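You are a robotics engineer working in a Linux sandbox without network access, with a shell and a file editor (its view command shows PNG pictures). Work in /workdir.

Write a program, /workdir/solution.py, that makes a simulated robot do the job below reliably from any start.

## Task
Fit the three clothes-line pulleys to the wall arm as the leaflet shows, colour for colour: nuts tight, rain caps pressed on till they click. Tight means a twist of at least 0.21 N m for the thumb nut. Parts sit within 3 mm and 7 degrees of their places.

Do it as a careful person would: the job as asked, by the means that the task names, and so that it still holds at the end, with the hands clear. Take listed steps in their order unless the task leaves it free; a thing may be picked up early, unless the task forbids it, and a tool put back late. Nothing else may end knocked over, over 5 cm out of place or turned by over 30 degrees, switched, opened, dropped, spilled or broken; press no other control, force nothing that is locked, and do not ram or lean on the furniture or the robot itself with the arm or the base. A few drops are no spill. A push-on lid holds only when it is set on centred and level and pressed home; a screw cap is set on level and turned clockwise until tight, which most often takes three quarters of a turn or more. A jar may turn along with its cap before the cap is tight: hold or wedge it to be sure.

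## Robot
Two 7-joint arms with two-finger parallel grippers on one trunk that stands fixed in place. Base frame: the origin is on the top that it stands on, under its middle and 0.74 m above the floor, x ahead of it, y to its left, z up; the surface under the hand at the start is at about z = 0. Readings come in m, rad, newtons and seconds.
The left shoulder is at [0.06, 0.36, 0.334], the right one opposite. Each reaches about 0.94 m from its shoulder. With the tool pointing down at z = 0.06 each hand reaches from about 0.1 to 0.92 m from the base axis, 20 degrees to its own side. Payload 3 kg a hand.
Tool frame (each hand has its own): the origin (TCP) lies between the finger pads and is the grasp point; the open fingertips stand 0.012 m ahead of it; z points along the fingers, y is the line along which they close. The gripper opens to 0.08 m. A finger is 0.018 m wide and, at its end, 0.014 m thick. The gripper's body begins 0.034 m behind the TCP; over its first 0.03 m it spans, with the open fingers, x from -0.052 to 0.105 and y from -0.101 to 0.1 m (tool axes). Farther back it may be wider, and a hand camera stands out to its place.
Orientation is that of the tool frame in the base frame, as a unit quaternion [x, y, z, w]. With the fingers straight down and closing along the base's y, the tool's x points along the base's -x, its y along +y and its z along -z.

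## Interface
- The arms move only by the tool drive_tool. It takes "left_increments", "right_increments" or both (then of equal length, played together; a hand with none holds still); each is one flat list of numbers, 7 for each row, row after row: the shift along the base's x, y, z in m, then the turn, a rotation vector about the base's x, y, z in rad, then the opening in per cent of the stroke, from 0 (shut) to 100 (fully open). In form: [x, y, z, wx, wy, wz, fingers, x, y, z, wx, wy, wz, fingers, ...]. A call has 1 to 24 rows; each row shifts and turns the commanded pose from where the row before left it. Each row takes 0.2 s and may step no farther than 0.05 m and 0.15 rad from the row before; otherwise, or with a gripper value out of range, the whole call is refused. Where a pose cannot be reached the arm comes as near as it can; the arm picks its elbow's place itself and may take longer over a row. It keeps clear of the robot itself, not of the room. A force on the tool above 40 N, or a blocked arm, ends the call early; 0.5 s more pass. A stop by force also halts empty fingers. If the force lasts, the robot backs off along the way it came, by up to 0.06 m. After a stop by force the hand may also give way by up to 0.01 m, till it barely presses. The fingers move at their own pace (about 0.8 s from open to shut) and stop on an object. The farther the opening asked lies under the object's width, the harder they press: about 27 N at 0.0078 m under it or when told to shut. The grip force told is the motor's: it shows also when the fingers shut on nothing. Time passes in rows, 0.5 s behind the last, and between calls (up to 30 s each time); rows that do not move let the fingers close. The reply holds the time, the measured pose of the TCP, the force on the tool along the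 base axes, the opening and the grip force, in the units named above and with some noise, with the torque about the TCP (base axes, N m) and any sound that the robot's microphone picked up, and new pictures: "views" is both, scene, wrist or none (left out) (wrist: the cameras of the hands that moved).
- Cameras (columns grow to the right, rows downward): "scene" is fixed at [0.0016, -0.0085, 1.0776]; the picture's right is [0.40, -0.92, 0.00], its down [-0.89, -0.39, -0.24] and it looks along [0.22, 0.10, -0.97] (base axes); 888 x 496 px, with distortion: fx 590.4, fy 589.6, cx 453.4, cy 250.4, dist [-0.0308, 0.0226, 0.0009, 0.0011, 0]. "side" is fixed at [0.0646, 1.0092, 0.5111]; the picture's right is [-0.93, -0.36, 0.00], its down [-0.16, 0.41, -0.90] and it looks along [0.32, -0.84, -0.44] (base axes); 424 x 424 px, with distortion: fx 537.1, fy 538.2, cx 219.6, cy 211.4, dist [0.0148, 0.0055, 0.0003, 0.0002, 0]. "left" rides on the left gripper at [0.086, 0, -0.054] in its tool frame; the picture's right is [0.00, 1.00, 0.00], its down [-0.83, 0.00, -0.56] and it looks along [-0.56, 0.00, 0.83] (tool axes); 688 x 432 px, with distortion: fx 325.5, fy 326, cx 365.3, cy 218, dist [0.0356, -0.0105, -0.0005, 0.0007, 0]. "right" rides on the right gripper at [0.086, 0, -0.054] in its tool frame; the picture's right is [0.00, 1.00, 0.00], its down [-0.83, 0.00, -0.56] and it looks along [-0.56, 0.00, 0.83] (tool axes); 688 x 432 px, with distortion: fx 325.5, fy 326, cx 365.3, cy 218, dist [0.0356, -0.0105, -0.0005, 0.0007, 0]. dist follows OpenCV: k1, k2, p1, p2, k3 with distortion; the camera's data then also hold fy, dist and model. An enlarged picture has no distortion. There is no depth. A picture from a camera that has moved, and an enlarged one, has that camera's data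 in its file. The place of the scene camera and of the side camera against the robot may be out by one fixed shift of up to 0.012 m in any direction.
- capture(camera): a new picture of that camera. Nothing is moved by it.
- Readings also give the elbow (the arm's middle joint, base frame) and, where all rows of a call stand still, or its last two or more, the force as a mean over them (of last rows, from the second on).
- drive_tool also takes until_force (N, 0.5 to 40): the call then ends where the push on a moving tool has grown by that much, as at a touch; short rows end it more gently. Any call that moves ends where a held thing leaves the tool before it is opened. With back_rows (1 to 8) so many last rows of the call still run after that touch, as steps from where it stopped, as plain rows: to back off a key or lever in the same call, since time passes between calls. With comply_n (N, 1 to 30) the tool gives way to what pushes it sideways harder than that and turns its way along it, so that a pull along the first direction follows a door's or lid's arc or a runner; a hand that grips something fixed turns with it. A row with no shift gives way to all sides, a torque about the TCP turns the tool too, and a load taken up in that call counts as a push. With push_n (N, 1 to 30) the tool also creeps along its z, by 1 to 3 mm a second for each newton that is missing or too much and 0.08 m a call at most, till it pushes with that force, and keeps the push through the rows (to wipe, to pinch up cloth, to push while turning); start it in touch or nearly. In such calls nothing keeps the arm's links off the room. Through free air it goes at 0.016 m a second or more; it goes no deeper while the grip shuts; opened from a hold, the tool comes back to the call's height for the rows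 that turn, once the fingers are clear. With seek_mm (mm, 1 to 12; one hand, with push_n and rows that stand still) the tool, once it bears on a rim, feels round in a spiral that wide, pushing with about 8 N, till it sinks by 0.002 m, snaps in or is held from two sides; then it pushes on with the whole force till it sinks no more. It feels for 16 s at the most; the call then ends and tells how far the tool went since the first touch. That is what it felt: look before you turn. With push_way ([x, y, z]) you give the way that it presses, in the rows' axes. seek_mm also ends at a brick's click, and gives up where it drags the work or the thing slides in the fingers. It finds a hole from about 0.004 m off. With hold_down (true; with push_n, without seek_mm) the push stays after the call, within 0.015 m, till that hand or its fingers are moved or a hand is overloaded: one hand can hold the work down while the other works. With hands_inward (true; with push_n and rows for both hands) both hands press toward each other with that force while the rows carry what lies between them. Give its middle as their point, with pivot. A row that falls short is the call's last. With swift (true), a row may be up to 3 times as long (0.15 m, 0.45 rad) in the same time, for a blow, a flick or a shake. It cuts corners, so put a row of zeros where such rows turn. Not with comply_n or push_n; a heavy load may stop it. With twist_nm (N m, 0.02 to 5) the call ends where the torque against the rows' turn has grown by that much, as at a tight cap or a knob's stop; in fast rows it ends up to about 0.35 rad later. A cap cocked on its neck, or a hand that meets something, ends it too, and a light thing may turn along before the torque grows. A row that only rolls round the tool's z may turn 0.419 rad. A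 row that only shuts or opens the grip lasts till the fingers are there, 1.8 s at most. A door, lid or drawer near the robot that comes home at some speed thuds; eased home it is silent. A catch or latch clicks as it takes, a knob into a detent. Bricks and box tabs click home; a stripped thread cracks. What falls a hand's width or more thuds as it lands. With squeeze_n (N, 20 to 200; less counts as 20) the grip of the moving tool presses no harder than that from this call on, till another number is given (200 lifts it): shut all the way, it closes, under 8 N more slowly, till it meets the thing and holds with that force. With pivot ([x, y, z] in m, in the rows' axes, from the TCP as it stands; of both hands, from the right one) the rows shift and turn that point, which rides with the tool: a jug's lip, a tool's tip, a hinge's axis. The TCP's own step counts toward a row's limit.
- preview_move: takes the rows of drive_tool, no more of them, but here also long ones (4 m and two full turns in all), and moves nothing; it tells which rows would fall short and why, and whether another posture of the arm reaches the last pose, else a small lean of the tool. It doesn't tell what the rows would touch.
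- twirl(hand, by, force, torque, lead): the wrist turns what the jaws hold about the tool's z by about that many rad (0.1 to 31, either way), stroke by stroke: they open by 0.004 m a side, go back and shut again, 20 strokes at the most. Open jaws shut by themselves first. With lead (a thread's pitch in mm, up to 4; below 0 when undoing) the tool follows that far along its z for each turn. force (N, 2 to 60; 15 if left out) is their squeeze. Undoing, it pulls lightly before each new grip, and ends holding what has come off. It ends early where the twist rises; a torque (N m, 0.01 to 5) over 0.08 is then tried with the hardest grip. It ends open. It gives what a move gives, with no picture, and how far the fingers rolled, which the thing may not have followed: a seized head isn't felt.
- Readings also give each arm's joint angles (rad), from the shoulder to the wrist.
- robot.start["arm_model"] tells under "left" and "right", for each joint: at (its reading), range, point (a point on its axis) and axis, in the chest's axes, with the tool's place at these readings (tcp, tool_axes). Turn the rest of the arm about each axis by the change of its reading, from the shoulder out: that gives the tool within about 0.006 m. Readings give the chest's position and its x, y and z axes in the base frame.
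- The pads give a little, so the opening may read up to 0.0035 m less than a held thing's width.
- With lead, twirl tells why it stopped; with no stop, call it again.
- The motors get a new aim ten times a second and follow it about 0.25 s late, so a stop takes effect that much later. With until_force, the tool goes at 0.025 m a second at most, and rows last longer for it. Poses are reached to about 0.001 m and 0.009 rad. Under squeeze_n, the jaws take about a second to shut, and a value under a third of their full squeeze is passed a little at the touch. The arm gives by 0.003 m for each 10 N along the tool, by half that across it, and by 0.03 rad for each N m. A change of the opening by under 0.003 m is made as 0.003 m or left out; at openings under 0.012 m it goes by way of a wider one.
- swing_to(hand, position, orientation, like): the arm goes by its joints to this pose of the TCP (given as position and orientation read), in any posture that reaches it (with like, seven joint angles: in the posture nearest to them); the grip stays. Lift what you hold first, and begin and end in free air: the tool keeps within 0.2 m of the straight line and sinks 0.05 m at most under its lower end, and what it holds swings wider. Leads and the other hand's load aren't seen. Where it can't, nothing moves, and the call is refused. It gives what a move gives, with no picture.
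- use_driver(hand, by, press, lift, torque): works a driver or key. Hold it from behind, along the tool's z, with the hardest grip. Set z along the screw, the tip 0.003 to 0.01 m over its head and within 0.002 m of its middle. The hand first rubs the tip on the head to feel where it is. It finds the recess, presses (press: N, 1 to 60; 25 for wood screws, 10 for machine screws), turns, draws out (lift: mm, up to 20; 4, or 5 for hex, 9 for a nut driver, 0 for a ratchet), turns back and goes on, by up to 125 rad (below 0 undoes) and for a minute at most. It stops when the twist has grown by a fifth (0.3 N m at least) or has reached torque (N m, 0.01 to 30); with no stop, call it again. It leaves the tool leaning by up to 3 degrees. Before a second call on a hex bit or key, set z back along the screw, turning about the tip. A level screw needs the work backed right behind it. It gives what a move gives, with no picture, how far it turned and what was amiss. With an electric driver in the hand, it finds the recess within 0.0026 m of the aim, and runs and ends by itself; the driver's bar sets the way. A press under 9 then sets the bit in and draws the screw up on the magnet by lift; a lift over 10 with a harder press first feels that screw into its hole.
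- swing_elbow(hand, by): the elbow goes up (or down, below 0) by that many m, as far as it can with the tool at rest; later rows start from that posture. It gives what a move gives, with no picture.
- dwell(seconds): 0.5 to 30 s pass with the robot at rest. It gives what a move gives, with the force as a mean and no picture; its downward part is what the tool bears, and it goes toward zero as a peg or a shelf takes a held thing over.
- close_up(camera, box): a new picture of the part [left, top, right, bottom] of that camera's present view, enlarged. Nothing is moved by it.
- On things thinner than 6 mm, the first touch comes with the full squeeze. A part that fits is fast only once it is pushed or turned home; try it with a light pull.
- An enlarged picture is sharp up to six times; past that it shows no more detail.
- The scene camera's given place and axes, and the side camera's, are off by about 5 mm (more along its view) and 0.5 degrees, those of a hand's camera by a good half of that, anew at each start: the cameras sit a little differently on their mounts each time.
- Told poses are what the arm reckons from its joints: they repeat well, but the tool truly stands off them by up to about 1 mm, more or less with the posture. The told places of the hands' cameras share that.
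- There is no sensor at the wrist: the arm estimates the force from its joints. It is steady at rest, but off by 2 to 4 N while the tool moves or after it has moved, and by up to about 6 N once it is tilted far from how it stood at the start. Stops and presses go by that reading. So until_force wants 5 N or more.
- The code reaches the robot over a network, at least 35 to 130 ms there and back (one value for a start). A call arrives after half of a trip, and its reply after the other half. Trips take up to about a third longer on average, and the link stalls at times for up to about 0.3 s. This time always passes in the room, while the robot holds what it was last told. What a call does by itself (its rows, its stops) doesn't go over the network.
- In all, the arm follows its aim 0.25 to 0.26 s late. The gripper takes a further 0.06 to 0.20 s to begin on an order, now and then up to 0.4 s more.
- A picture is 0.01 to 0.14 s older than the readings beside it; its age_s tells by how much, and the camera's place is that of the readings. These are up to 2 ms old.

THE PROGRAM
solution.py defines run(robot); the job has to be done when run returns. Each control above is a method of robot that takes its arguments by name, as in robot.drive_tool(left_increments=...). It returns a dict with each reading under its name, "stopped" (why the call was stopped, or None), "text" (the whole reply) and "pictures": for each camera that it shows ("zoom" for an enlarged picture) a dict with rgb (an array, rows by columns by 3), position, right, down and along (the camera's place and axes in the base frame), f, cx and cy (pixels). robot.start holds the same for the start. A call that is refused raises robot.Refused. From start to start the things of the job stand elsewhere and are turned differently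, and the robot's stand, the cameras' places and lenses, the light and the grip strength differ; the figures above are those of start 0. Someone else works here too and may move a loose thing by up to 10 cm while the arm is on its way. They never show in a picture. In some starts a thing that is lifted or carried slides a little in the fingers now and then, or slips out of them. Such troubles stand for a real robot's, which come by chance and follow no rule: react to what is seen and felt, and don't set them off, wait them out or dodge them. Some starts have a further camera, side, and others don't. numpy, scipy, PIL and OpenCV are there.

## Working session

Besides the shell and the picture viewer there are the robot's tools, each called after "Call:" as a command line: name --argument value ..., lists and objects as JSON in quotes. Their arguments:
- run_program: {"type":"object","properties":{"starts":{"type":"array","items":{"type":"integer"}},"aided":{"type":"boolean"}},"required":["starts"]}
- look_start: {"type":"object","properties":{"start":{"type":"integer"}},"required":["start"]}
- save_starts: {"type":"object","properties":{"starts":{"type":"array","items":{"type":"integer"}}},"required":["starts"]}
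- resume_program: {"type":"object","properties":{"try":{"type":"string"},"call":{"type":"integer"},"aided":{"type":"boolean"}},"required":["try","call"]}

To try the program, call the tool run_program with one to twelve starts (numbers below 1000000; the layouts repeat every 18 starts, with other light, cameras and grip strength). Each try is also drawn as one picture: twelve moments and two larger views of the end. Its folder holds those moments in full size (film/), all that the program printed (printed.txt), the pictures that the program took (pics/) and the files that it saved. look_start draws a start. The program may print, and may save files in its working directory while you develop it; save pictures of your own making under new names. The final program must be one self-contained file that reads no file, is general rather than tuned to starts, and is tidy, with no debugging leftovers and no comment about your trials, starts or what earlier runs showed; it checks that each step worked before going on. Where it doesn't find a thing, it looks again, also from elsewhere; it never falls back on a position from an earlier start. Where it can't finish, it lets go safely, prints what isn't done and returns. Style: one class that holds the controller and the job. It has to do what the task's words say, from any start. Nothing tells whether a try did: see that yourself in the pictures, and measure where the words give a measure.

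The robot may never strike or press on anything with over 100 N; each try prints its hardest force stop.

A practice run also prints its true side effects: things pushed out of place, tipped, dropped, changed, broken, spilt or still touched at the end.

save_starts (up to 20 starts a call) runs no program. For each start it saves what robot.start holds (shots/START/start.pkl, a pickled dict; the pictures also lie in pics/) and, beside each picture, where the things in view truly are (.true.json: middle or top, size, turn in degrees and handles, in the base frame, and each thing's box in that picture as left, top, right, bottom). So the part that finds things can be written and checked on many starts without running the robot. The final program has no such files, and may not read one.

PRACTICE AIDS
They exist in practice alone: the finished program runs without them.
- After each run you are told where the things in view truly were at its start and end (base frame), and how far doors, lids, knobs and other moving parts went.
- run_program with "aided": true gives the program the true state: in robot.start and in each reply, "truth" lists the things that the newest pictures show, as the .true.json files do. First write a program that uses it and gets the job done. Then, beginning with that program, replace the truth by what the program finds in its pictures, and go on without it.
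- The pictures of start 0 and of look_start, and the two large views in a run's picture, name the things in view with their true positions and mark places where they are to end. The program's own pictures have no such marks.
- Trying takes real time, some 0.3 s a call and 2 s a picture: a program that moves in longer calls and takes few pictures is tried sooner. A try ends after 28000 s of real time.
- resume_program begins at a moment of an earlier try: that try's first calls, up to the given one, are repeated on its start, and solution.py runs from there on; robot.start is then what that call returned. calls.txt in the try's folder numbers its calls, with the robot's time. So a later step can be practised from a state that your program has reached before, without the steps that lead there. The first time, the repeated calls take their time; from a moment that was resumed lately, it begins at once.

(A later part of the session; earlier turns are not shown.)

Call:
run_program --starts '[30002,30003,30004,30005,30006,30007,30008,30009,30010,30011,30012,30013]'

```text
start 30002: the program ran to its end; ended at 971 s after 514 calls; force stops 0; side effects: none; picture: runs/052_start30002/film.png
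truly, at the start (base frame, m): wall arm middle [0.285, 0.12, 0.034], turned -90.0 degrees; axle bush middle [0.191, 0.376, 0.016], turned -88.0 degrees; green pulley middle [0.372, 0.468, 0.013], turned -88.0 degrees; line guard middle [0.169, -0.152, 0.02], turned 7.0 degrees; axle bush middle [0.283, 0.378, 0.016], turned -88.0 degrees; red pulley middle [0.188, 0.463, 0.013], turned -88.0 degrees; line guard middle [0.268, -0.14, 0.02], turned 7.0 degrees; axle bush middle [0.375, 0.381, 0.016], turned -88.0 degrees; blue pulley middle [0.28, 0.465, 0.013], turned -88.0 degrees; line guard middle [0.366, -0.128, 0.02], turned 7.0 degrees; thumb nut middle [0.184, -0.211, 0.011], turned -83.0 degrees; rain cap middle [0.19, -0.265, 0.013], turned -83.0 degrees; thumb nut middle [0.275, -0.2, 0.011], turned -83.0 degrees; rain cap middle [0.281, -0.253, 0.013], turned -83.0 degrees; thumb nut middle [0.366, -0.189, 0.011], turned -83.0 degrees; rain cap middle [0.373, -0.242, 0.013], turned -83.0 degrees
truly, at the end (base frame, m): wall arm middle [0.284, 0.119, 0.034], turned -91.0 degrees; axle bush middle [0.283, -0.006, 0.026], turned -109.0 degrees; green pulley middle [0.285, 0.194, 0.027], turned -173.0 degrees; line guard middle [0.283, -0.006, 0.025], turned -91.0 degrees; axle bush middle [0.284, 0.094, 0.026], turned 159.0 degrees; red pulley middle [0.284, 0.094, 0.027], turned -148.0 degrees; line guard middle [0.284, 0.095, 0.025], turned -91.0 degrees; axle bush middle [0.285, 0.194, 0.026], turned -158.0 degrees; blue pulley middle [0.283, -0.007, 0.027], turned -177.0 degrees; line guard middle [0.285, 0.194, 0.025], turned -91.0 degrees; thumb nut middle [0.283, -0.006, 0.048], turned -30.0 degrees; rain cap middle [0.283, -0.006, 0.068],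 turned -98.0 degrees; thumb nut middle [0.284, 0.094, 0.048], turned -49.0 degrees; rain cap middle [0.284, 0.094, 0.068], turned -68.0 degrees; thumb nut middle [0.285, 0.194, 0.048], turned -50.0 degrees; rain cap middle [0.285, 0.194, 0.068], turned -84.0 degrees
Trying again: the thumb nut is not where it was
All three pulleys are fitted.

start 30003: the program ran to its end; ended at 947 s after 529 calls; force stops 0; side effects: none; picture: runs/052_start30003/film.png
truly, at the start (base frame, m): wall arm middle [0.335, 0.17, 0.034], turned -90.0 degrees; axle bush middle [0.232, 0.431, 0.016], turned -94.0 degrees; green pulley middle [0.422, 0.504, 0.013], turned -94.0 degrees; line guard middle [0.245, -0.107, 0.02], turned 0.0 degrees; axle bush middle [0.324, 0.424, 0.016], turned -94.0 degrees; red pulley middle [0.239, 0.518, 0.013], turned -94.0 degrees; line guard middle [0.345, -0.106, 0.02], turned 0.0 degrees; axle bush middle [0.415, 0.417, 0.016], turned -94.0 degrees; blue pulley middle [0.33, 0.511, 0.013], turned -94.0 degrees; line guard middle [0.444, -0.106, 0.02], turned 0.0 degrees; thumb nut middle [0.253, -0.167, 0.011], turned -90.0 degrees; rain cap middle [0.253, -0.221, 0.013], turned -90.0 degrees; thumb nut middle [0.345, -0.166, 0.011], turned -90.0 degrees; rain cap middle [0.345, -0.22, 0.013], turned -90.0 degrees; thumb nut middle [0.437, -0.166, 0.011], turned -90.0 degrees; rain cap middle [0.437, -0.22, 0.013], turned -90.0 degrees
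truly, at the end (base frame, m): wall arm middle [0.335, 0.169, 0.034], turned -90.0 degrees; axle bush middle [0.335, 0.044, 0.026], turned 164.0 degrees; green pulley middle [0.335, 0.244, 0.027], turned -163.0 degrees; line guard middle [0.335, 0.044, 0.025], turned -90.0 degrees; axle bush middle [0.335, 0.144, 0.026], turned 161.0 degrees; red pulley middle [0.335, 0.144, 0.027], turned -173.0 degrees; line guard middle [0.335, 0.144, 0.025], turned -90.0 degrees; axle bush middle [0.335, 0.244, 0.026], turned -146.0 degrees; blue pulley middle [0.335, 0.044, 0.027], turned 156.0 degrees; line guard middle [0.336, 0.244, 0.025], turned -90.0 degrees; thumb nut middle [0.335, 0.044, 0.048], turned -43.0 degrees; rain cap middle [0.335, 0.044, 0.068], turned -74.0 degrees; thumb nut middle [0.335, 0.144, 0.048], turned -48.0 degrees; rain cap middle [0.335, 0.144, 0.068], turned -90.0 degrees; thumb nut middle [0.335, 0.244, 0.048], turned -60.0 degrees; rain cap middle [0.335, 0.244, 0.068], turned -90.0 degrees
All three pulleys are fitted.

start 30004: the program ran to its end; ended at 992 s after 527 calls; force stops 0; side effects: none; picture: runs/052_start30004/film.png
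truly, at the start (base frame, m): wall arm middle [0.335, 0.17, 0.034], turned -90.0 degrees; axle bush middle [0.253, 0.42, 0.016], turned -88.0 degrees; green pulley middle [0.435, 0.512, 0.013], turned -88.0 degrees; line guard middle [0.233, -0.082, 0.02], turned 3.0 degrees; axle bush middle [0.345, 0.423, 0.016], turned -88.0 degrees; red pulley middle [0.251, 0.507, 0.013], turned -88.0 degrees; line guard middle [0.333, -0.077, 0.02], turned 3.0 degrees; axle bush middle [0.437, 0.425, 0.016], turned -88.0 degrees; blue pulley middle [0.343, 0.51, 0.013], turned -88.0 degrees; line guard middle [0.432, -0.073, 0.02], turned 3.0 degrees; thumb nut middle [0.244, -0.141, 0.011], turned -87.0 degrees; rain cap middle [0.246, -0.195, 0.013], turned -87.0 degrees; thumb nut middle [0.335, -0.137, 0.011], turned -87.0 degrees; rain cap middle [0.338, -0.191, 0.013], turned -87.0 degrees; thumb nut middle [0.427, -0.133, 0.011], turned -87.0 degrees; rain cap middle [0.43, -0.187, 0.013], turned -87.0 degrees
truly, at the end (base frame, m): wall arm middle [0.335, 0.169, 0.034], turned -90.0 degrees; axle bush middle [0.335, 0.044, 0.026], turned 167.0 degrees; green pulley middle [0.335, 0.245, 0.027], turned -174.0 degrees; line guard middle [0.335, 0.044, 0.025], turned 90.0 degrees; axle bush middle [0.335, 0.145, 0.026], turned 147.0 degrees; red pulley middle [0.335, 0.144, 0.027], turned -176.0 degrees; line guard middle [0.335, 0.144, 0.025], turned 90.0 degrees; axle bush middle [0.335, 0.244, 0.026], turned -142.0 degrees; blue pulley middle [0.335, 0.044, 0.027], turned 167.0 degrees; line guard middle [0.335, 0.245, 0.025], turned -90.0 degrees; thumb nut middle [0.335, 0.044, 0.048], turned -76.0 degrees; rain cap middle [0.335, 0.044, 0.068], turned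 -69.0 degrees; thumb nut middle [0.335, 0.144, 0.048], turned -46.0 degrees; rain cap middle [0.335, 0.144, 0.068], turned -105.0 degrees; thumb nut middle [0.335, 0.244, 0.048], turned -73.0 degrees; rain cap middle [0.335, 0.244, 0.068], turned -101.0 degrees
All three pulleys are fitted.

start 30005: the program ran to its end; ended at 325 s after 163 calls; force stops 0; side effects: none; picture: runs/052_start30005/film.png
truly, at the start (base frame, m): wall arm middle [0.347, 0.163, 0.034], turned -99.0 degrees; axle bush middle [0.181, 0.423, 0.016], turned -88.0 degrees; green pulley middle [0.361, 0.518, 0.013], turned -88.0 degrees; line guard middle [0.194, -0.107, 0.02], turned 0.0 degrees; axle bush middle [0.273, 0.427, 0.016], turned -88.0 degrees; red pulley middle [0.177, 0.51, 0.013], turned -88.0 degrees; line guard middle [0.293, -0.107, 0.02], turned 0.0 degrees; axle bush middle [0.365, 0.431, 0.016], turned -88.0 degrees; blue pulley middle [0.269, 0.514, 0.013], turned -88.0 degrees; line guard middle [0.392, -0.107, 0.02], turned 0.0 degrees; thumb nut middle [0.201, -0.167, 0.011], turned -90.0 degrees; rain cap middle [0.202, -0.221, 0.013], turned -90.0 degrees; thumb nut middle [0.293, -0.167, 0.011], turned -90.0 degrees; rain cap middle [0.294, -0.221, 0.013], turned -90.0 degrees; thumb nut middle [0.385, -0.167, 0.011], turned -90.0 degrees; rain cap middle [0.386, -0.221, 0.013], turned -90.0 degrees
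truly, at the end (base frame, m): wall arm middle [0.347, 0.164, 0.034], turned -99.0 degrees; axle bush middle [0.327, 0.04, 0.026], turned -141.0 degrees; green pulley middle [0.359, 0.238, 0.036], turned -154.0 degrees; line guard middle [0.194, -0.107, 0.02], turned 0.0 degrees; axle bush middle [0.343, 0.139, 0.026], turned -141.0 degrees; red pulley middle [0.177, 0.51, 0.013], turned -88.0 degrees; line guard middle [0.293, -0.107, 0.02], turned 0.0 degrees; axle bush middle [0.359, 0.238, 0.026], turned 146.0 degrees; blue pulley middle [0.269, 0.514, 0.013], turned -88.0 degrees; line guard middle [0.392, -0.107, 0.02], turned 0.0 degrees; thumb nut middle [0.201, -0.167, 0.011], turned -90.0 degrees; rain cap middle [0.202, -0.221, 0.013], turned -90.0 degrees; thumb nut middle [0.293, -0.167, 0.011], turned -90.0 degrees; rain cap middle [0.294, -0.221, 0.013], turned -90.0 degrees; thumb nut middle [0.385, -0.167, 0.011], turned -90.0 degrees; rain cap middle [0.386, -0.221, 0.013], turned -90.0 degrees
Not finished: the pulley won't go home
Stud 1 from the wall plate still lacks: pulley, line guard, thumb nut, rain cap
Stud 2 from the wall plate still lacks: pulley, line guard, thumb nut, rain cap
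Stud 3 from the wall plate still lacks: pulley, line guard, thumb nut, rain cap

start 30006: the program ran to its end; ended at 366 s after 182 calls; force stops 0; side effects: none; picture: runs/052_start30006/film.png
truly, at the start (base frame, m): wall arm middle [0.345, 0.185, 0.034], turned -87.0 degrees; axle bush middle [0.253, 0.428, 0.016], turned -90.0 degrees; green pulley middle [0.437, 0.515, 0.013], turned -90.0 degrees; line guard middle [0.219, -0.098, 0.02], turned -4.0 degrees; axle bush middle [0.345, 0.428, 0.016], turned -90.0 degrees; red pulley middle [0.253, 0.515, 0.013], turned -90.0 degrees; line guard middle [0.318, -0.105, 0.02], turned -4.0 degrees; axle bush middle [0.437, 0.428, 0.016], turned -90.0 degrees; blue pulley middle [0.345, 0.515, 0.013], turned -90.0 degrees; line guard middle [0.417, -0.113, 0.02], turned -4.0 degrees; thumb nut middle [0.222, -0.159, 0.011], turned -94.0 degrees; rain cap middle [0.218, -0.212, 0.013], turned -94.0 degrees; thumb nut middle [0.314, -0.165, 0.011], turned -94.0 degrees; rain cap middle [0.31, -0.219, 0.013], turned -94.0 degrees; thumb nut middle [0.405, -0.172, 0.011], turned -94.0 degrees; rain cap middle [0.401, -0.226, 0.013], turned -94.0 degrees
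truly, at the end (base frame, m): wall arm middle [0.346, 0.186, 0.034], turned -87.0 degrees; axle bush middle [0.352, 0.061, 0.026], turned 159.0 degrees; green pulley middle [0.342, 0.261, 0.027], turned -173.0 degrees; line guard middle [0.219, -0.098, 0.02], turned -4.0 degrees; axle bush middle [0.347, 0.161, 0.026], turned 168.0 degrees; red pulley middle [0.253, 0.515, 0.013], turned -90.0 degrees; line guard middle [0.318, -0.105, 0.02], turned -4.0 degrees; axle bush middle [0.342, 0.261, 0.026], turned -142.0 degrees; blue pulley middle [0.353, 0.06, 0.027], turned 175.0 degrees; line guard middle [0.417, -0.113, 0.02], turned -4.0 degrees; thumb nut middle [0.222, -0.159, 0.011], turned -94.0 degrees; rain cap middle [0.218, -0.212, 0.013], turned -94.0 degrees; thumb nut middle [0.314, -0.165, 0.011], turned -94.0 degrees; rain cap middle [0.31, -0.219, 0.013], turned -94.0 degrees; thumb nut middle [0.405, -0.172, 0.011], turned -94.0 degrees; rain cap middle [0.401, -0.226, 0.013], turned -94.0 degrees
Not finished: the pulley won't go home
Stud 1 from the wall plate still lacks: pulley, line guard, thumb nut, rain cap
Stud 2 from the wall plate still lacks: pulley, line guard, thumb nut, rain cap
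Stud 3 from the wall plate still lacks: line guard, thumb nut, rain cap

start 30007: the program ran to its end; ended at 1052 s after 547 calls; force stops 0; side effects: none; picture: runs/052_start30007/film.png
truly, at the start (base frame, m): wall arm middle [0.338, 0.162, 0.034], turned -91.0 degrees; axle bush middle [0.231, 0.424, 0.016], turned -91.0 degrees; green pulley middle [0.416, 0.51, 0.013], turned -91.0 degrees; line guard middle [0.234, -0.107, 0.02], turned -2.0 degrees; axle bush middle [0.323, 0.423, 0.016], turned -91.0 degrees; red pulley middle [0.232, 0.511, 0.013], turned -91.0 degrees; line guard middle [0.334, -0.11, 0.02], turned -2.0 degrees; axle bush middle [0.415, 0.423, 0.016], turned -91.0 degrees; blue pulley middle [0.324, 0.51, 0.013], turned -91.0 degrees; line guard middle [0.433, -0.113, 0.02], turned -2.0 degrees; thumb nut middle [0.24, -0.168, 0.011], turned -92.0 degrees; rain cap middle [0.238, -0.222, 0.013], turned -92.0 degrees; thumb nut middle [0.332, -0.17, 0.011], turned -92.0 degrees; rain cap middle [0.33, -0.224, 0.013], turned -92.0 degrees; thumb nut middle [0.424, -0.173, 0.011], turned -92.0 degrees; rain cap middle [0.422, -0.227, 0.013], turned -92.0 degrees
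truly, at the end (base frame, m): wall arm middle [0.334, 0.161, 0.034], turned -90.0 degrees; axle bush middle [0.335, 0.036, 0.026], turned -166.0 degrees; green pulley middle [0.335, 0.237, 0.027], turned -159.0 degrees; line guard middle [0.335, 0.036, 0.025], turned 90.0 degrees; axle bush middle [0.335, 0.136, 0.026], turned 173.0 degrees; red pulley middle [0.335, 0.136, 0.027], turned -168.0 degrees; line guard middle [0.334, 0.136, 0.025], turned 90.0 degrees; axle bush middle [0.334, 0.236, 0.026], turned -130.0 degrees; blue pulley middle [0.335, 0.036, 0.027], turned -175.0 degrees; line guard middle [0.334, 0.236, 0.025], turned -90.0 degrees; thumb nut middle [0.334, 0.036, 0.048], turned -77.0 degrees; rain cap middle [0.334, 0.036, 0.068], turned -107.0 degrees; thumb nut middle [0.334, 0.136, 0.048], turned -47.0 degrees; rain cap middle [0.334, 0.136, 0.068], turned -106.0 degrees; thumb nut middle [0.334, 0.236, 0.048], turned -47.0 degrees; rain cap middle [0.334, 0.236, 0.068], turned -90.0 degrees
Trying again: the axle bush is not where it was
All three pulleys are fitted.

start 30008: the program ran to its end; ended at 1008 s after 557 calls; force stops 0; side effects: none; picture: runs/052_start30008/film.png
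truly, at the start (base frame, m): wall arm middle [0.342, 0.167, 0.034], turned -89.0 degrees; axle bush middle [0.251, 0.429, 0.016], turned -93.0 degrees; green pulley middle [0.44, 0.507, 0.013], turned -93.0 degrees; line guard middle [0.225, -0.101, 0.02], turned 5.0 degrees; axle bush middle [0.343, 0.425, 0.016], turned -93.0 degrees; red pulley middle [0.256, 0.516, 0.013], turned -93.0 degrees; line guard middle [0.324, -0.092, 0.02], turned 5.0 degrees; axle bush middle [0.435, 0.42, 0.016], turned -93.0 degrees; blue pulley middle [0.348, 0.512, 0.013], turned -93.0 degrees; line guard middle [0.423, -0.084, 0.02], turned 5.0 degrees; thumb nut middle [0.238, -0.16, 0.011], turned -85.0 degrees; rain cap middle [0.243, -0.214, 0.013], turned -85.0 degrees; thumb nut middle [0.329, -0.152, 0.011], turned -85.0 degrees; rain cap middle [0.334, -0.206, 0.013], turned -85.0 degrees; thumb nut middle [0.421, -0.144, 0.011], turned -85.0 degrees; rain cap middle [0.426, -0.198, 0.013], turned -85.0 degrees
truly, at the end (base frame, m): wall arm middle [0.343, 0.166, 0.034], turned -89.0 degrees; axle bush middle [0.345, 0.042, 0.026], turned 158.0 degrees; green pulley middle [0.342, 0.242, 0.027], turned -156.0 degrees; line guard middle [0.345, 0.042, 0.025], turned -89.0 degrees; axle bush middle [0.343, 0.141, 0.026], turned 154.0 degrees; red pulley middle [0.343, 0.141, 0.027], turned 179.0 degrees; line guard middle [0.343, 0.142, 0.025], turned -90.0 degrees; axle bush middle [0.342, 0.241, 0.026], turned -157.0 degrees; blue pulley middle [0.345, 0.041, 0.027], turned 173.0 degrees; line guard middle [0.342, 0.242, 0.025], turned -90.0 degrees; thumb nut middle [0.345, 0.041, 0.048], turned -50.0 degrees; rain cap middle [0.345, 0.041, 0.068], turned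 -129.0 degrees; thumb nut middle [0.343, 0.141, 0.048], turned -49.0 degrees; rain cap middle [0.343, 0.141, 0.068], turned -98.0 degrees; thumb nut middle [0.342, 0.241, 0.048], turned -49.0 degrees; rain cap middle [0.342, 0.241, 0.068], turned -99.0 degrees
Trying again: stopped in row 7 (left hand): the held thing left the tool; the commanded pose is now the measured one
Trying again: the line guard is not where it was
All three pulleys are fitted.

start 30009: the program ran to its end; ended at 1005 s after 547 calls; force stops 0; side effects: none; picture: runs/052_start30009/film.png
truly, at the start (base frame, m): wall arm middle [0.335, 0.17, 0.034], turned -90.0 degrees; axle bush middle [0.253, 0.428, 0.016], turned -90.0 degrees; green pulley middle [0.437, 0.515, 0.013], turned -90.0 degrees; line guard middle [0.236, -0.119, 0.02], turned 2.0 degrees; axle bush middle [0.345, 0.428, 0.016], turned -90.0 degrees; red pulley middle [0.253, 0.515, 0.013], turned -90.0 degrees; line guard middle [0.336, -0.115, 0.02], turned 2.0 degrees; axle bush middle [0.437, 0.428, 0.016], turned -90.0 degrees; blue pulley middle [0.345, 0.515, 0.013], turned -90.0 degrees; line guard middle [0.435, -0.111, 0.02], turned 2.0 degrees; thumb nut middle [0.246, -0.179, 0.011], turned -88.0 degrees; rain cap middle [0.248, -0.233, 0.013], turned -88.0 degrees; thumb nut middle [0.338, -0.175, 0.011], turned -88.0 degrees; rain cap middle [0.34, -0.229, 0.013], turned -88.0 degrees; thumb nut middle [0.43, -0.171, 0.011], turned -88.0 degrees; rain cap middle [0.432, -0.225, 0.013], turned -88.0 degrees
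truly, at the end (base frame, m): wall arm middle [0.335, 0.169, 0.034], turned -90.0 degrees; axle bush middle [0.334, 0.044, 0.026], turned 160.0 degrees; green pulley middle [0.336, 0.245, 0.027], turned -155.0 degrees; line guard middle [0.334, 0.144, 0.025], turned -90.0 degrees; red pulley middle [0.335, 0.144, 0.027], turned -174.0 degrees; line guard middle [0.334, 0.045, 0.025], turned 89.0 degrees; axle bush middle [0.335, 0.244, 0.026], turned -133.0 degrees; blue pulley middle [0.334, 0.044, 0.027], turned 175.0 degrees; line guard middle [0.335, 0.244, 0.025], turned -91.0 degrees; thumb nut middle [0.334, 0.044, 0.048], turned -53.0 degrees; rain cap middle [0.334, 0.044, 0.068], turned -101.0 degrees; thumb nut middle [0.335, 0.144, 0.048], turned -50.0 degrees; rain cap middle [0.335, 0.144, 0.068], turned -90.0 degrees; thumb nut middle [0.336, 0.244, 0.048], turned -51.0 degrees; rain cap middle [0.336, 0.244, 0.068], turned -102.0 degrees; yellow parts tray middle [0.345, 0.48, 0.007], turned -90.0 degrees
Trying again: stopped in row 6 (left hand): the held thing left the tool; the commanded pose is now the measured one
Trying again: the line guard is not where it was
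All three pulleys are fitted.

start 30010: the program ran to its end; ended at 370 s after 200 calls; force stops 0; side effects: none; picture: runs/052_start30010/film.png
truly, at the start (base frame, m): wall arm middle [0.342, 0.06, 0.034], turned -89.0 degrees; axle bush middle [0.231, 0.328, 0.016], turned -89.0 degrees; green pulley middle [0.413, 0.419, 0.013], turned -89.0 degrees; line guard middle [0.226, -0.219, 0.02], turned 2.0 degrees; axle bush middle [0.323, 0.33, 0.016], turned -89.0 degrees; red pulley middle [0.229, 0.415, 0.013], turned -89.0 degrees; line guard middle [0.325, -0.215, 0.02], turned 2.0 degrees; axle bush middle [0.415, 0.333, 0.016], turned -89.0 degrees; blue pulley middle [0.321, 0.417, 0.013], turned -89.0 degrees; line guard middle [0.424, -0.211, 0.02], turned 2.0 degrees; thumb nut middle [0.235, -0.278, 0.011], turned -88.0 degrees; rain cap middle [0.238, -0.332, 0.013], turned -88.0 degrees; thumb nut middle [0.327, -0.275, 0.011], turned -88.0 degrees; rain cap middle [0.33, -0.329, 0.013], turned -88.0 degrees; thumb nut middle [0.419, -0.271, 0.011], turned -88.0 degrees; rain cap middle [0.421, -0.325, 0.013], turned -88.0 degrees
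truly, at the end (base frame, m): wall arm middle [0.342, 0.059, 0.034], turned -88.0 degrees; axle bush middle [0.346, -0.065, 0.026], turned -145.0 degrees; green pulley middle [0.341, 0.134, 0.027], turned 177.0 degrees; line guard middle [0.226, -0.219, 0.02], turned 2.0 degrees; axle bush middle [0.343, 0.035, 0.026], turned 168.0 degrees; red pulley middle [0.229, 0.415, 0.013], turned -89.0 degrees; line guard middle [0.325, -0.215, 0.02], turned 2.0 degrees; axle bush middle [0.341, 0.134, 0.026], turned -157.0 degrees; blue pulley middle [0.347, -0.066, 0.032], turned 156.0 degrees; line guard middle [0.424, -0.211, 0.02], turned 2.0 degrees; thumb nut middle [0.235, -0.278, 0.011], turned -88.0 degrees; rain cap middle [0.238, -0.332, 0.013], turned -88.0 degrees; thumb nut middle [0.327, -0.275, 0.011], turned -88.0 degrees; rain cap middle [0.33, -0.329, 0.013], turned -88.0 degrees; thumb nut middle [0.419, -0.271, 0.011], turned -88.0 degrees; rain cap middle [0.421, -0.325, 0.013], turned -88.0 degrees
Not finished: the pulley won't go home
Stud 1 from the wall plate still lacks: line guard, thumb nut, rain cap
Stud 2 from the wall plate still lacks: pulley, line guard, thumb nut, rain cap
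Stud 3 from the wall plate still lacks: pulley, line guard, thumb nut, rain cap

start 30011: the program ran to its end; ended at 967 s after 514 calls; force stops 0; side effects: none; picture: runs/052_start30011/film.png
truly, at the start (base frame, m): wall arm middle [0.286, 0.189, 0.034], turned -90.0 degrees; axle bush middle [0.207, 0.429, 0.016], turned -89.0 degrees; green pulley middle [0.39, 0.519, 0.013], turned -89.0 degrees; line guard middle [0.187, -0.077, 0.02], turned -11.0 degrees; axle bush middle [0.299, 0.431, 0.016], turned -89.0 degrees; red pulley middle [0.206, 0.516, 0.013], turned -89.0 degrees; line guard middle [0.284, -0.096, 0.02], turned -11.0 degrees; axle bush middle [0.391, 0.432, 0.016], turned -89.0 degrees; blue pulley middle [0.298, 0.518, 0.013], turned -89.0 degrees; line guard middle [0.382, -0.116, 0.02], turned -11.0 degrees; thumb nut middle [0.182, -0.137, 0.011], turned -101.0 degrees; rain cap middle [0.172, -0.19, 0.013], turned -101.0 degrees; thumb nut middle [0.272, -0.155, 0.011], turned -101.0 degrees; rain cap middle [0.262, -0.208, 0.013], turned -101.0 degrees; thumb nut middle [0.363, -0.173, 0.011], turned -101.0 degrees; rain cap middle [0.352, -0.226, 0.013], turned -101.0 degrees
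truly, at the end (base frame, m): wall arm middle [0.282, 0.193, 0.034], turned -91.0 degrees; axle bush middle [0.282, 0.068, 0.026], turned 147.0 degrees; green pulley middle [0.283, 0.269, 0.027], turned 175.0 degrees; line guard middle [0.282, 0.069, 0.025], turned -91.0 degrees; axle bush middle [0.283, 0.169, 0.026], turned 166.0 degrees; red pulley middle [0.283, 0.169, 0.027], turned 174.0 degrees; line guard middle [0.283, 0.168, 0.025], turned -91.0 degrees; axle bush middle [0.283, 0.269, 0.026], turned -133.0 degrees; blue pulley middle [0.282, 0.068, 0.027], turned 159.0 degrees; line guard middle [0.284, 0.268, 0.025], turned -91.0 degrees; thumb nut middle [0.281, 0.068, 0.048], turned -79.0 degrees; rain cap middle [0.281, 0.068, 0.068], turned -115.0 degrees; thumb nut middle [0.282, 0.168, 0.048], turned -79.0 degrees; rain cap middle [0.282, 0.168, 0.068], turned -86.0 degrees; thumb nut middle [0.283, 0.268, 0.048], turned -51.0 degrees; rain cap middle [0.283, 0.268, 0.068], turned -86.0 degrees
All three pulleys are fitted.

start 30012: the program ran to its end; ended at 972 s after 507 calls; force stops 0; side effects: none; picture: runs/052_start30012/film.png
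truly, at the start (base frame, m): wall arm middle [0.335, 0.17, 0.034], turned -90.0 degrees; axle bush middle [0.231, 0.429, 0.016], turned -94.0 degrees; green pulley middle [0.421, 0.502, 0.013], turned -94.0 degrees; line guard middle [0.247, -0.099, 0.02], turned -1.0 degrees; axle bush middle [0.323, 0.422, 0.016], turned -94.0 degrees; red pulley middle [0.238, 0.516, 0.013], turned -94.0 degrees; line guard middle [0.346, -0.1, 0.02], turned -1.0 degrees; axle bush middle [0.415, 0.415, 0.016], turned -94.0 degrees; blue pulley middle [0.329, 0.509, 0.013], turned -94.0 degrees; line guard middle [0.446, -0.101, 0.02], turned -1.0 degrees; thumb nut middle [0.254, -0.159, 0.011], turned -91.0 degrees; rain cap middle [0.253, -0.213, 0.013], turned -91.0 degrees; thumb nut middle [0.346, -0.16, 0.011], turned -91.0 degrees; rain cap middle [0.345, -0.214, 0.013], turned -91.0 degrees; thumb nut middle [0.438, -0.161, 0.011], turned -91.0 degrees; rain cap middle [0.437, -0.215, 0.013], turned -91.0 degrees
truly, at the end (base frame, m): wall arm middle [0.331, 0.167, 0.034], turned -90.0 degrees; axle bush middle [0.331, 0.042, 0.026], turned -177.0 degrees; green pulley middle [0.332, 0.242, 0.027], turned -163.0 degrees; line guard middle [0.33, 0.042, 0.025], turned -91.0 degrees; axle bush middle [0.331, 0.142, 0.026], turned 148.0 degrees; red pulley middle [0.331, 0.142, 0.027], turned 178.0 degrees; line guard middle [0.331, 0.142, 0.025], turned -91.0 degrees; axle bush middle [0.332, 0.242, 0.026], turned -147.0 degrees; blue pulley middle [0.331, 0.042, 0.027], turned 176.0 degrees; line guard middle [0.331, 0.242, 0.025], turned -91.0 degrees; thumb nut middle [0.33, 0.042, 0.048], turned -81.0 degrees; rain cap middle [0.33, 0.042, 0.068], turned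 -76.0 degrees; thumb nut middle [0.331, 0.142, 0.048], turned -49.0 degrees; rain cap middle [0.331, 0.142, 0.068], turned -91.0 degrees; thumb nut middle [0.332, 0.242, 0.048], turned -50.0 degrees; rain cap middle [0.332, 0.242, 0.068], turned -91.0 degrees
Trying again: the pulley is not where it was
All three pulleys are fitted.

start 30013: the program ran to its end; ended at 575 s after 279 calls; force stops 0; side effects: none; picture: runs/052_start30013/film.png
truly, at the start (base frame, m): wall arm middle [0.285, 0.17, 0.034], turned -90.0 degrees; axle bush middle [0.197, 0.426, 0.016], turned -89.0 degrees; green pulley middle [0.379, 0.515, 0.013], turned -89.0 degrees; line guard middle [0.186, -0.096, 0.02], turned -1.0 degrees; axle bush middle [0.289, 0.427, 0.016], turned -89.0 degrees; red pulley middle [0.195, 0.513, 0.013], turned -89.0 degrees; line guard middle [0.285, -0.098, 0.02], turned -1.0 degrees; axle bush middle [0.381, 0.428, 0.016], turned -89.0 degrees; blue pulley middle [0.287, 0.514, 0.013], turned -89.0 degrees; line guard middle [0.384, -0.1, 0.02], turned -1.0 degrees; thumb nut middle [0.192, -0.156, 0.011], turned -91.0 degrees; rain cap middle [0.191, -0.21, 0.013], turned -91.0 degrees; thumb nut middle [0.284, -0.158, 0.011], turned -91.0 degrees; rain cap middle [0.283, -0.212, 0.013], turned -91.0 degrees; thumb nut middle [0.376, -0.16, 0.011], turned -91.0 degrees; rain cap middle [0.375, -0.214, 0.013], turned -91.0 degrees
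truly, at the end (base frame, m): wall arm middle [0.285, 0.17, 0.034], turned -91.0 degrees; axle bush middle [0.283, 0.045, 0.026], turned 166.0 degrees; green pulley middle [0.286, 0.246, 0.027], turned 154.0 degrees; line guard middle [0.191, -0.078, 0.016], turned -7.0 degrees; axle bush middle [0.285, 0.146, 0.026], turned 150.0 degrees; red pulley middle [0.285, 0.146, 0.029], turned 150.0 degrees; line guard middle [0.285, 0.146, 0.025], turned -91.0 degrees; axle bush middle [0.286, 0.245, 0.026], turned -147.0 degrees; blue pulley middle [0.283, 0.045, 0.027], turned 165.0 degrees; line guard middle [0.286, 0.246, 0.025], turned -91.0 degrees; thumb nut middle [0.192, -0.156, 0.011], turned -91.0 degrees; rain cap middle [0.191, -0.21, 0.013], turned -91.0 degrees; thumb nut middle [0.284, -0.158, 0.011], turned -91.0 degrees; rain cap middle [0.283, -0.212, 0.013], turned -91.0 degrees; thumb nut middle [0.376, -0.16, 0.011], turned -91.0 degrees; rain cap middle [0.375, -0.214, 0.013], turned -91.0 degrees
Trying again: the line guard is not where it was
Trying again: stopped in row 4 (right hand): the held thing left the tool; the commanded pose is now the measured one
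Not finished: no line guard can be found and reached
Stud 1 from the wall plate still lacks: thumb nut, rain cap
Stud 2 from the wall plate still lacks: thumb nut, rain cap
Stud 3 from the wall plate still lacks: line guard, thumb nut, rain cap
```

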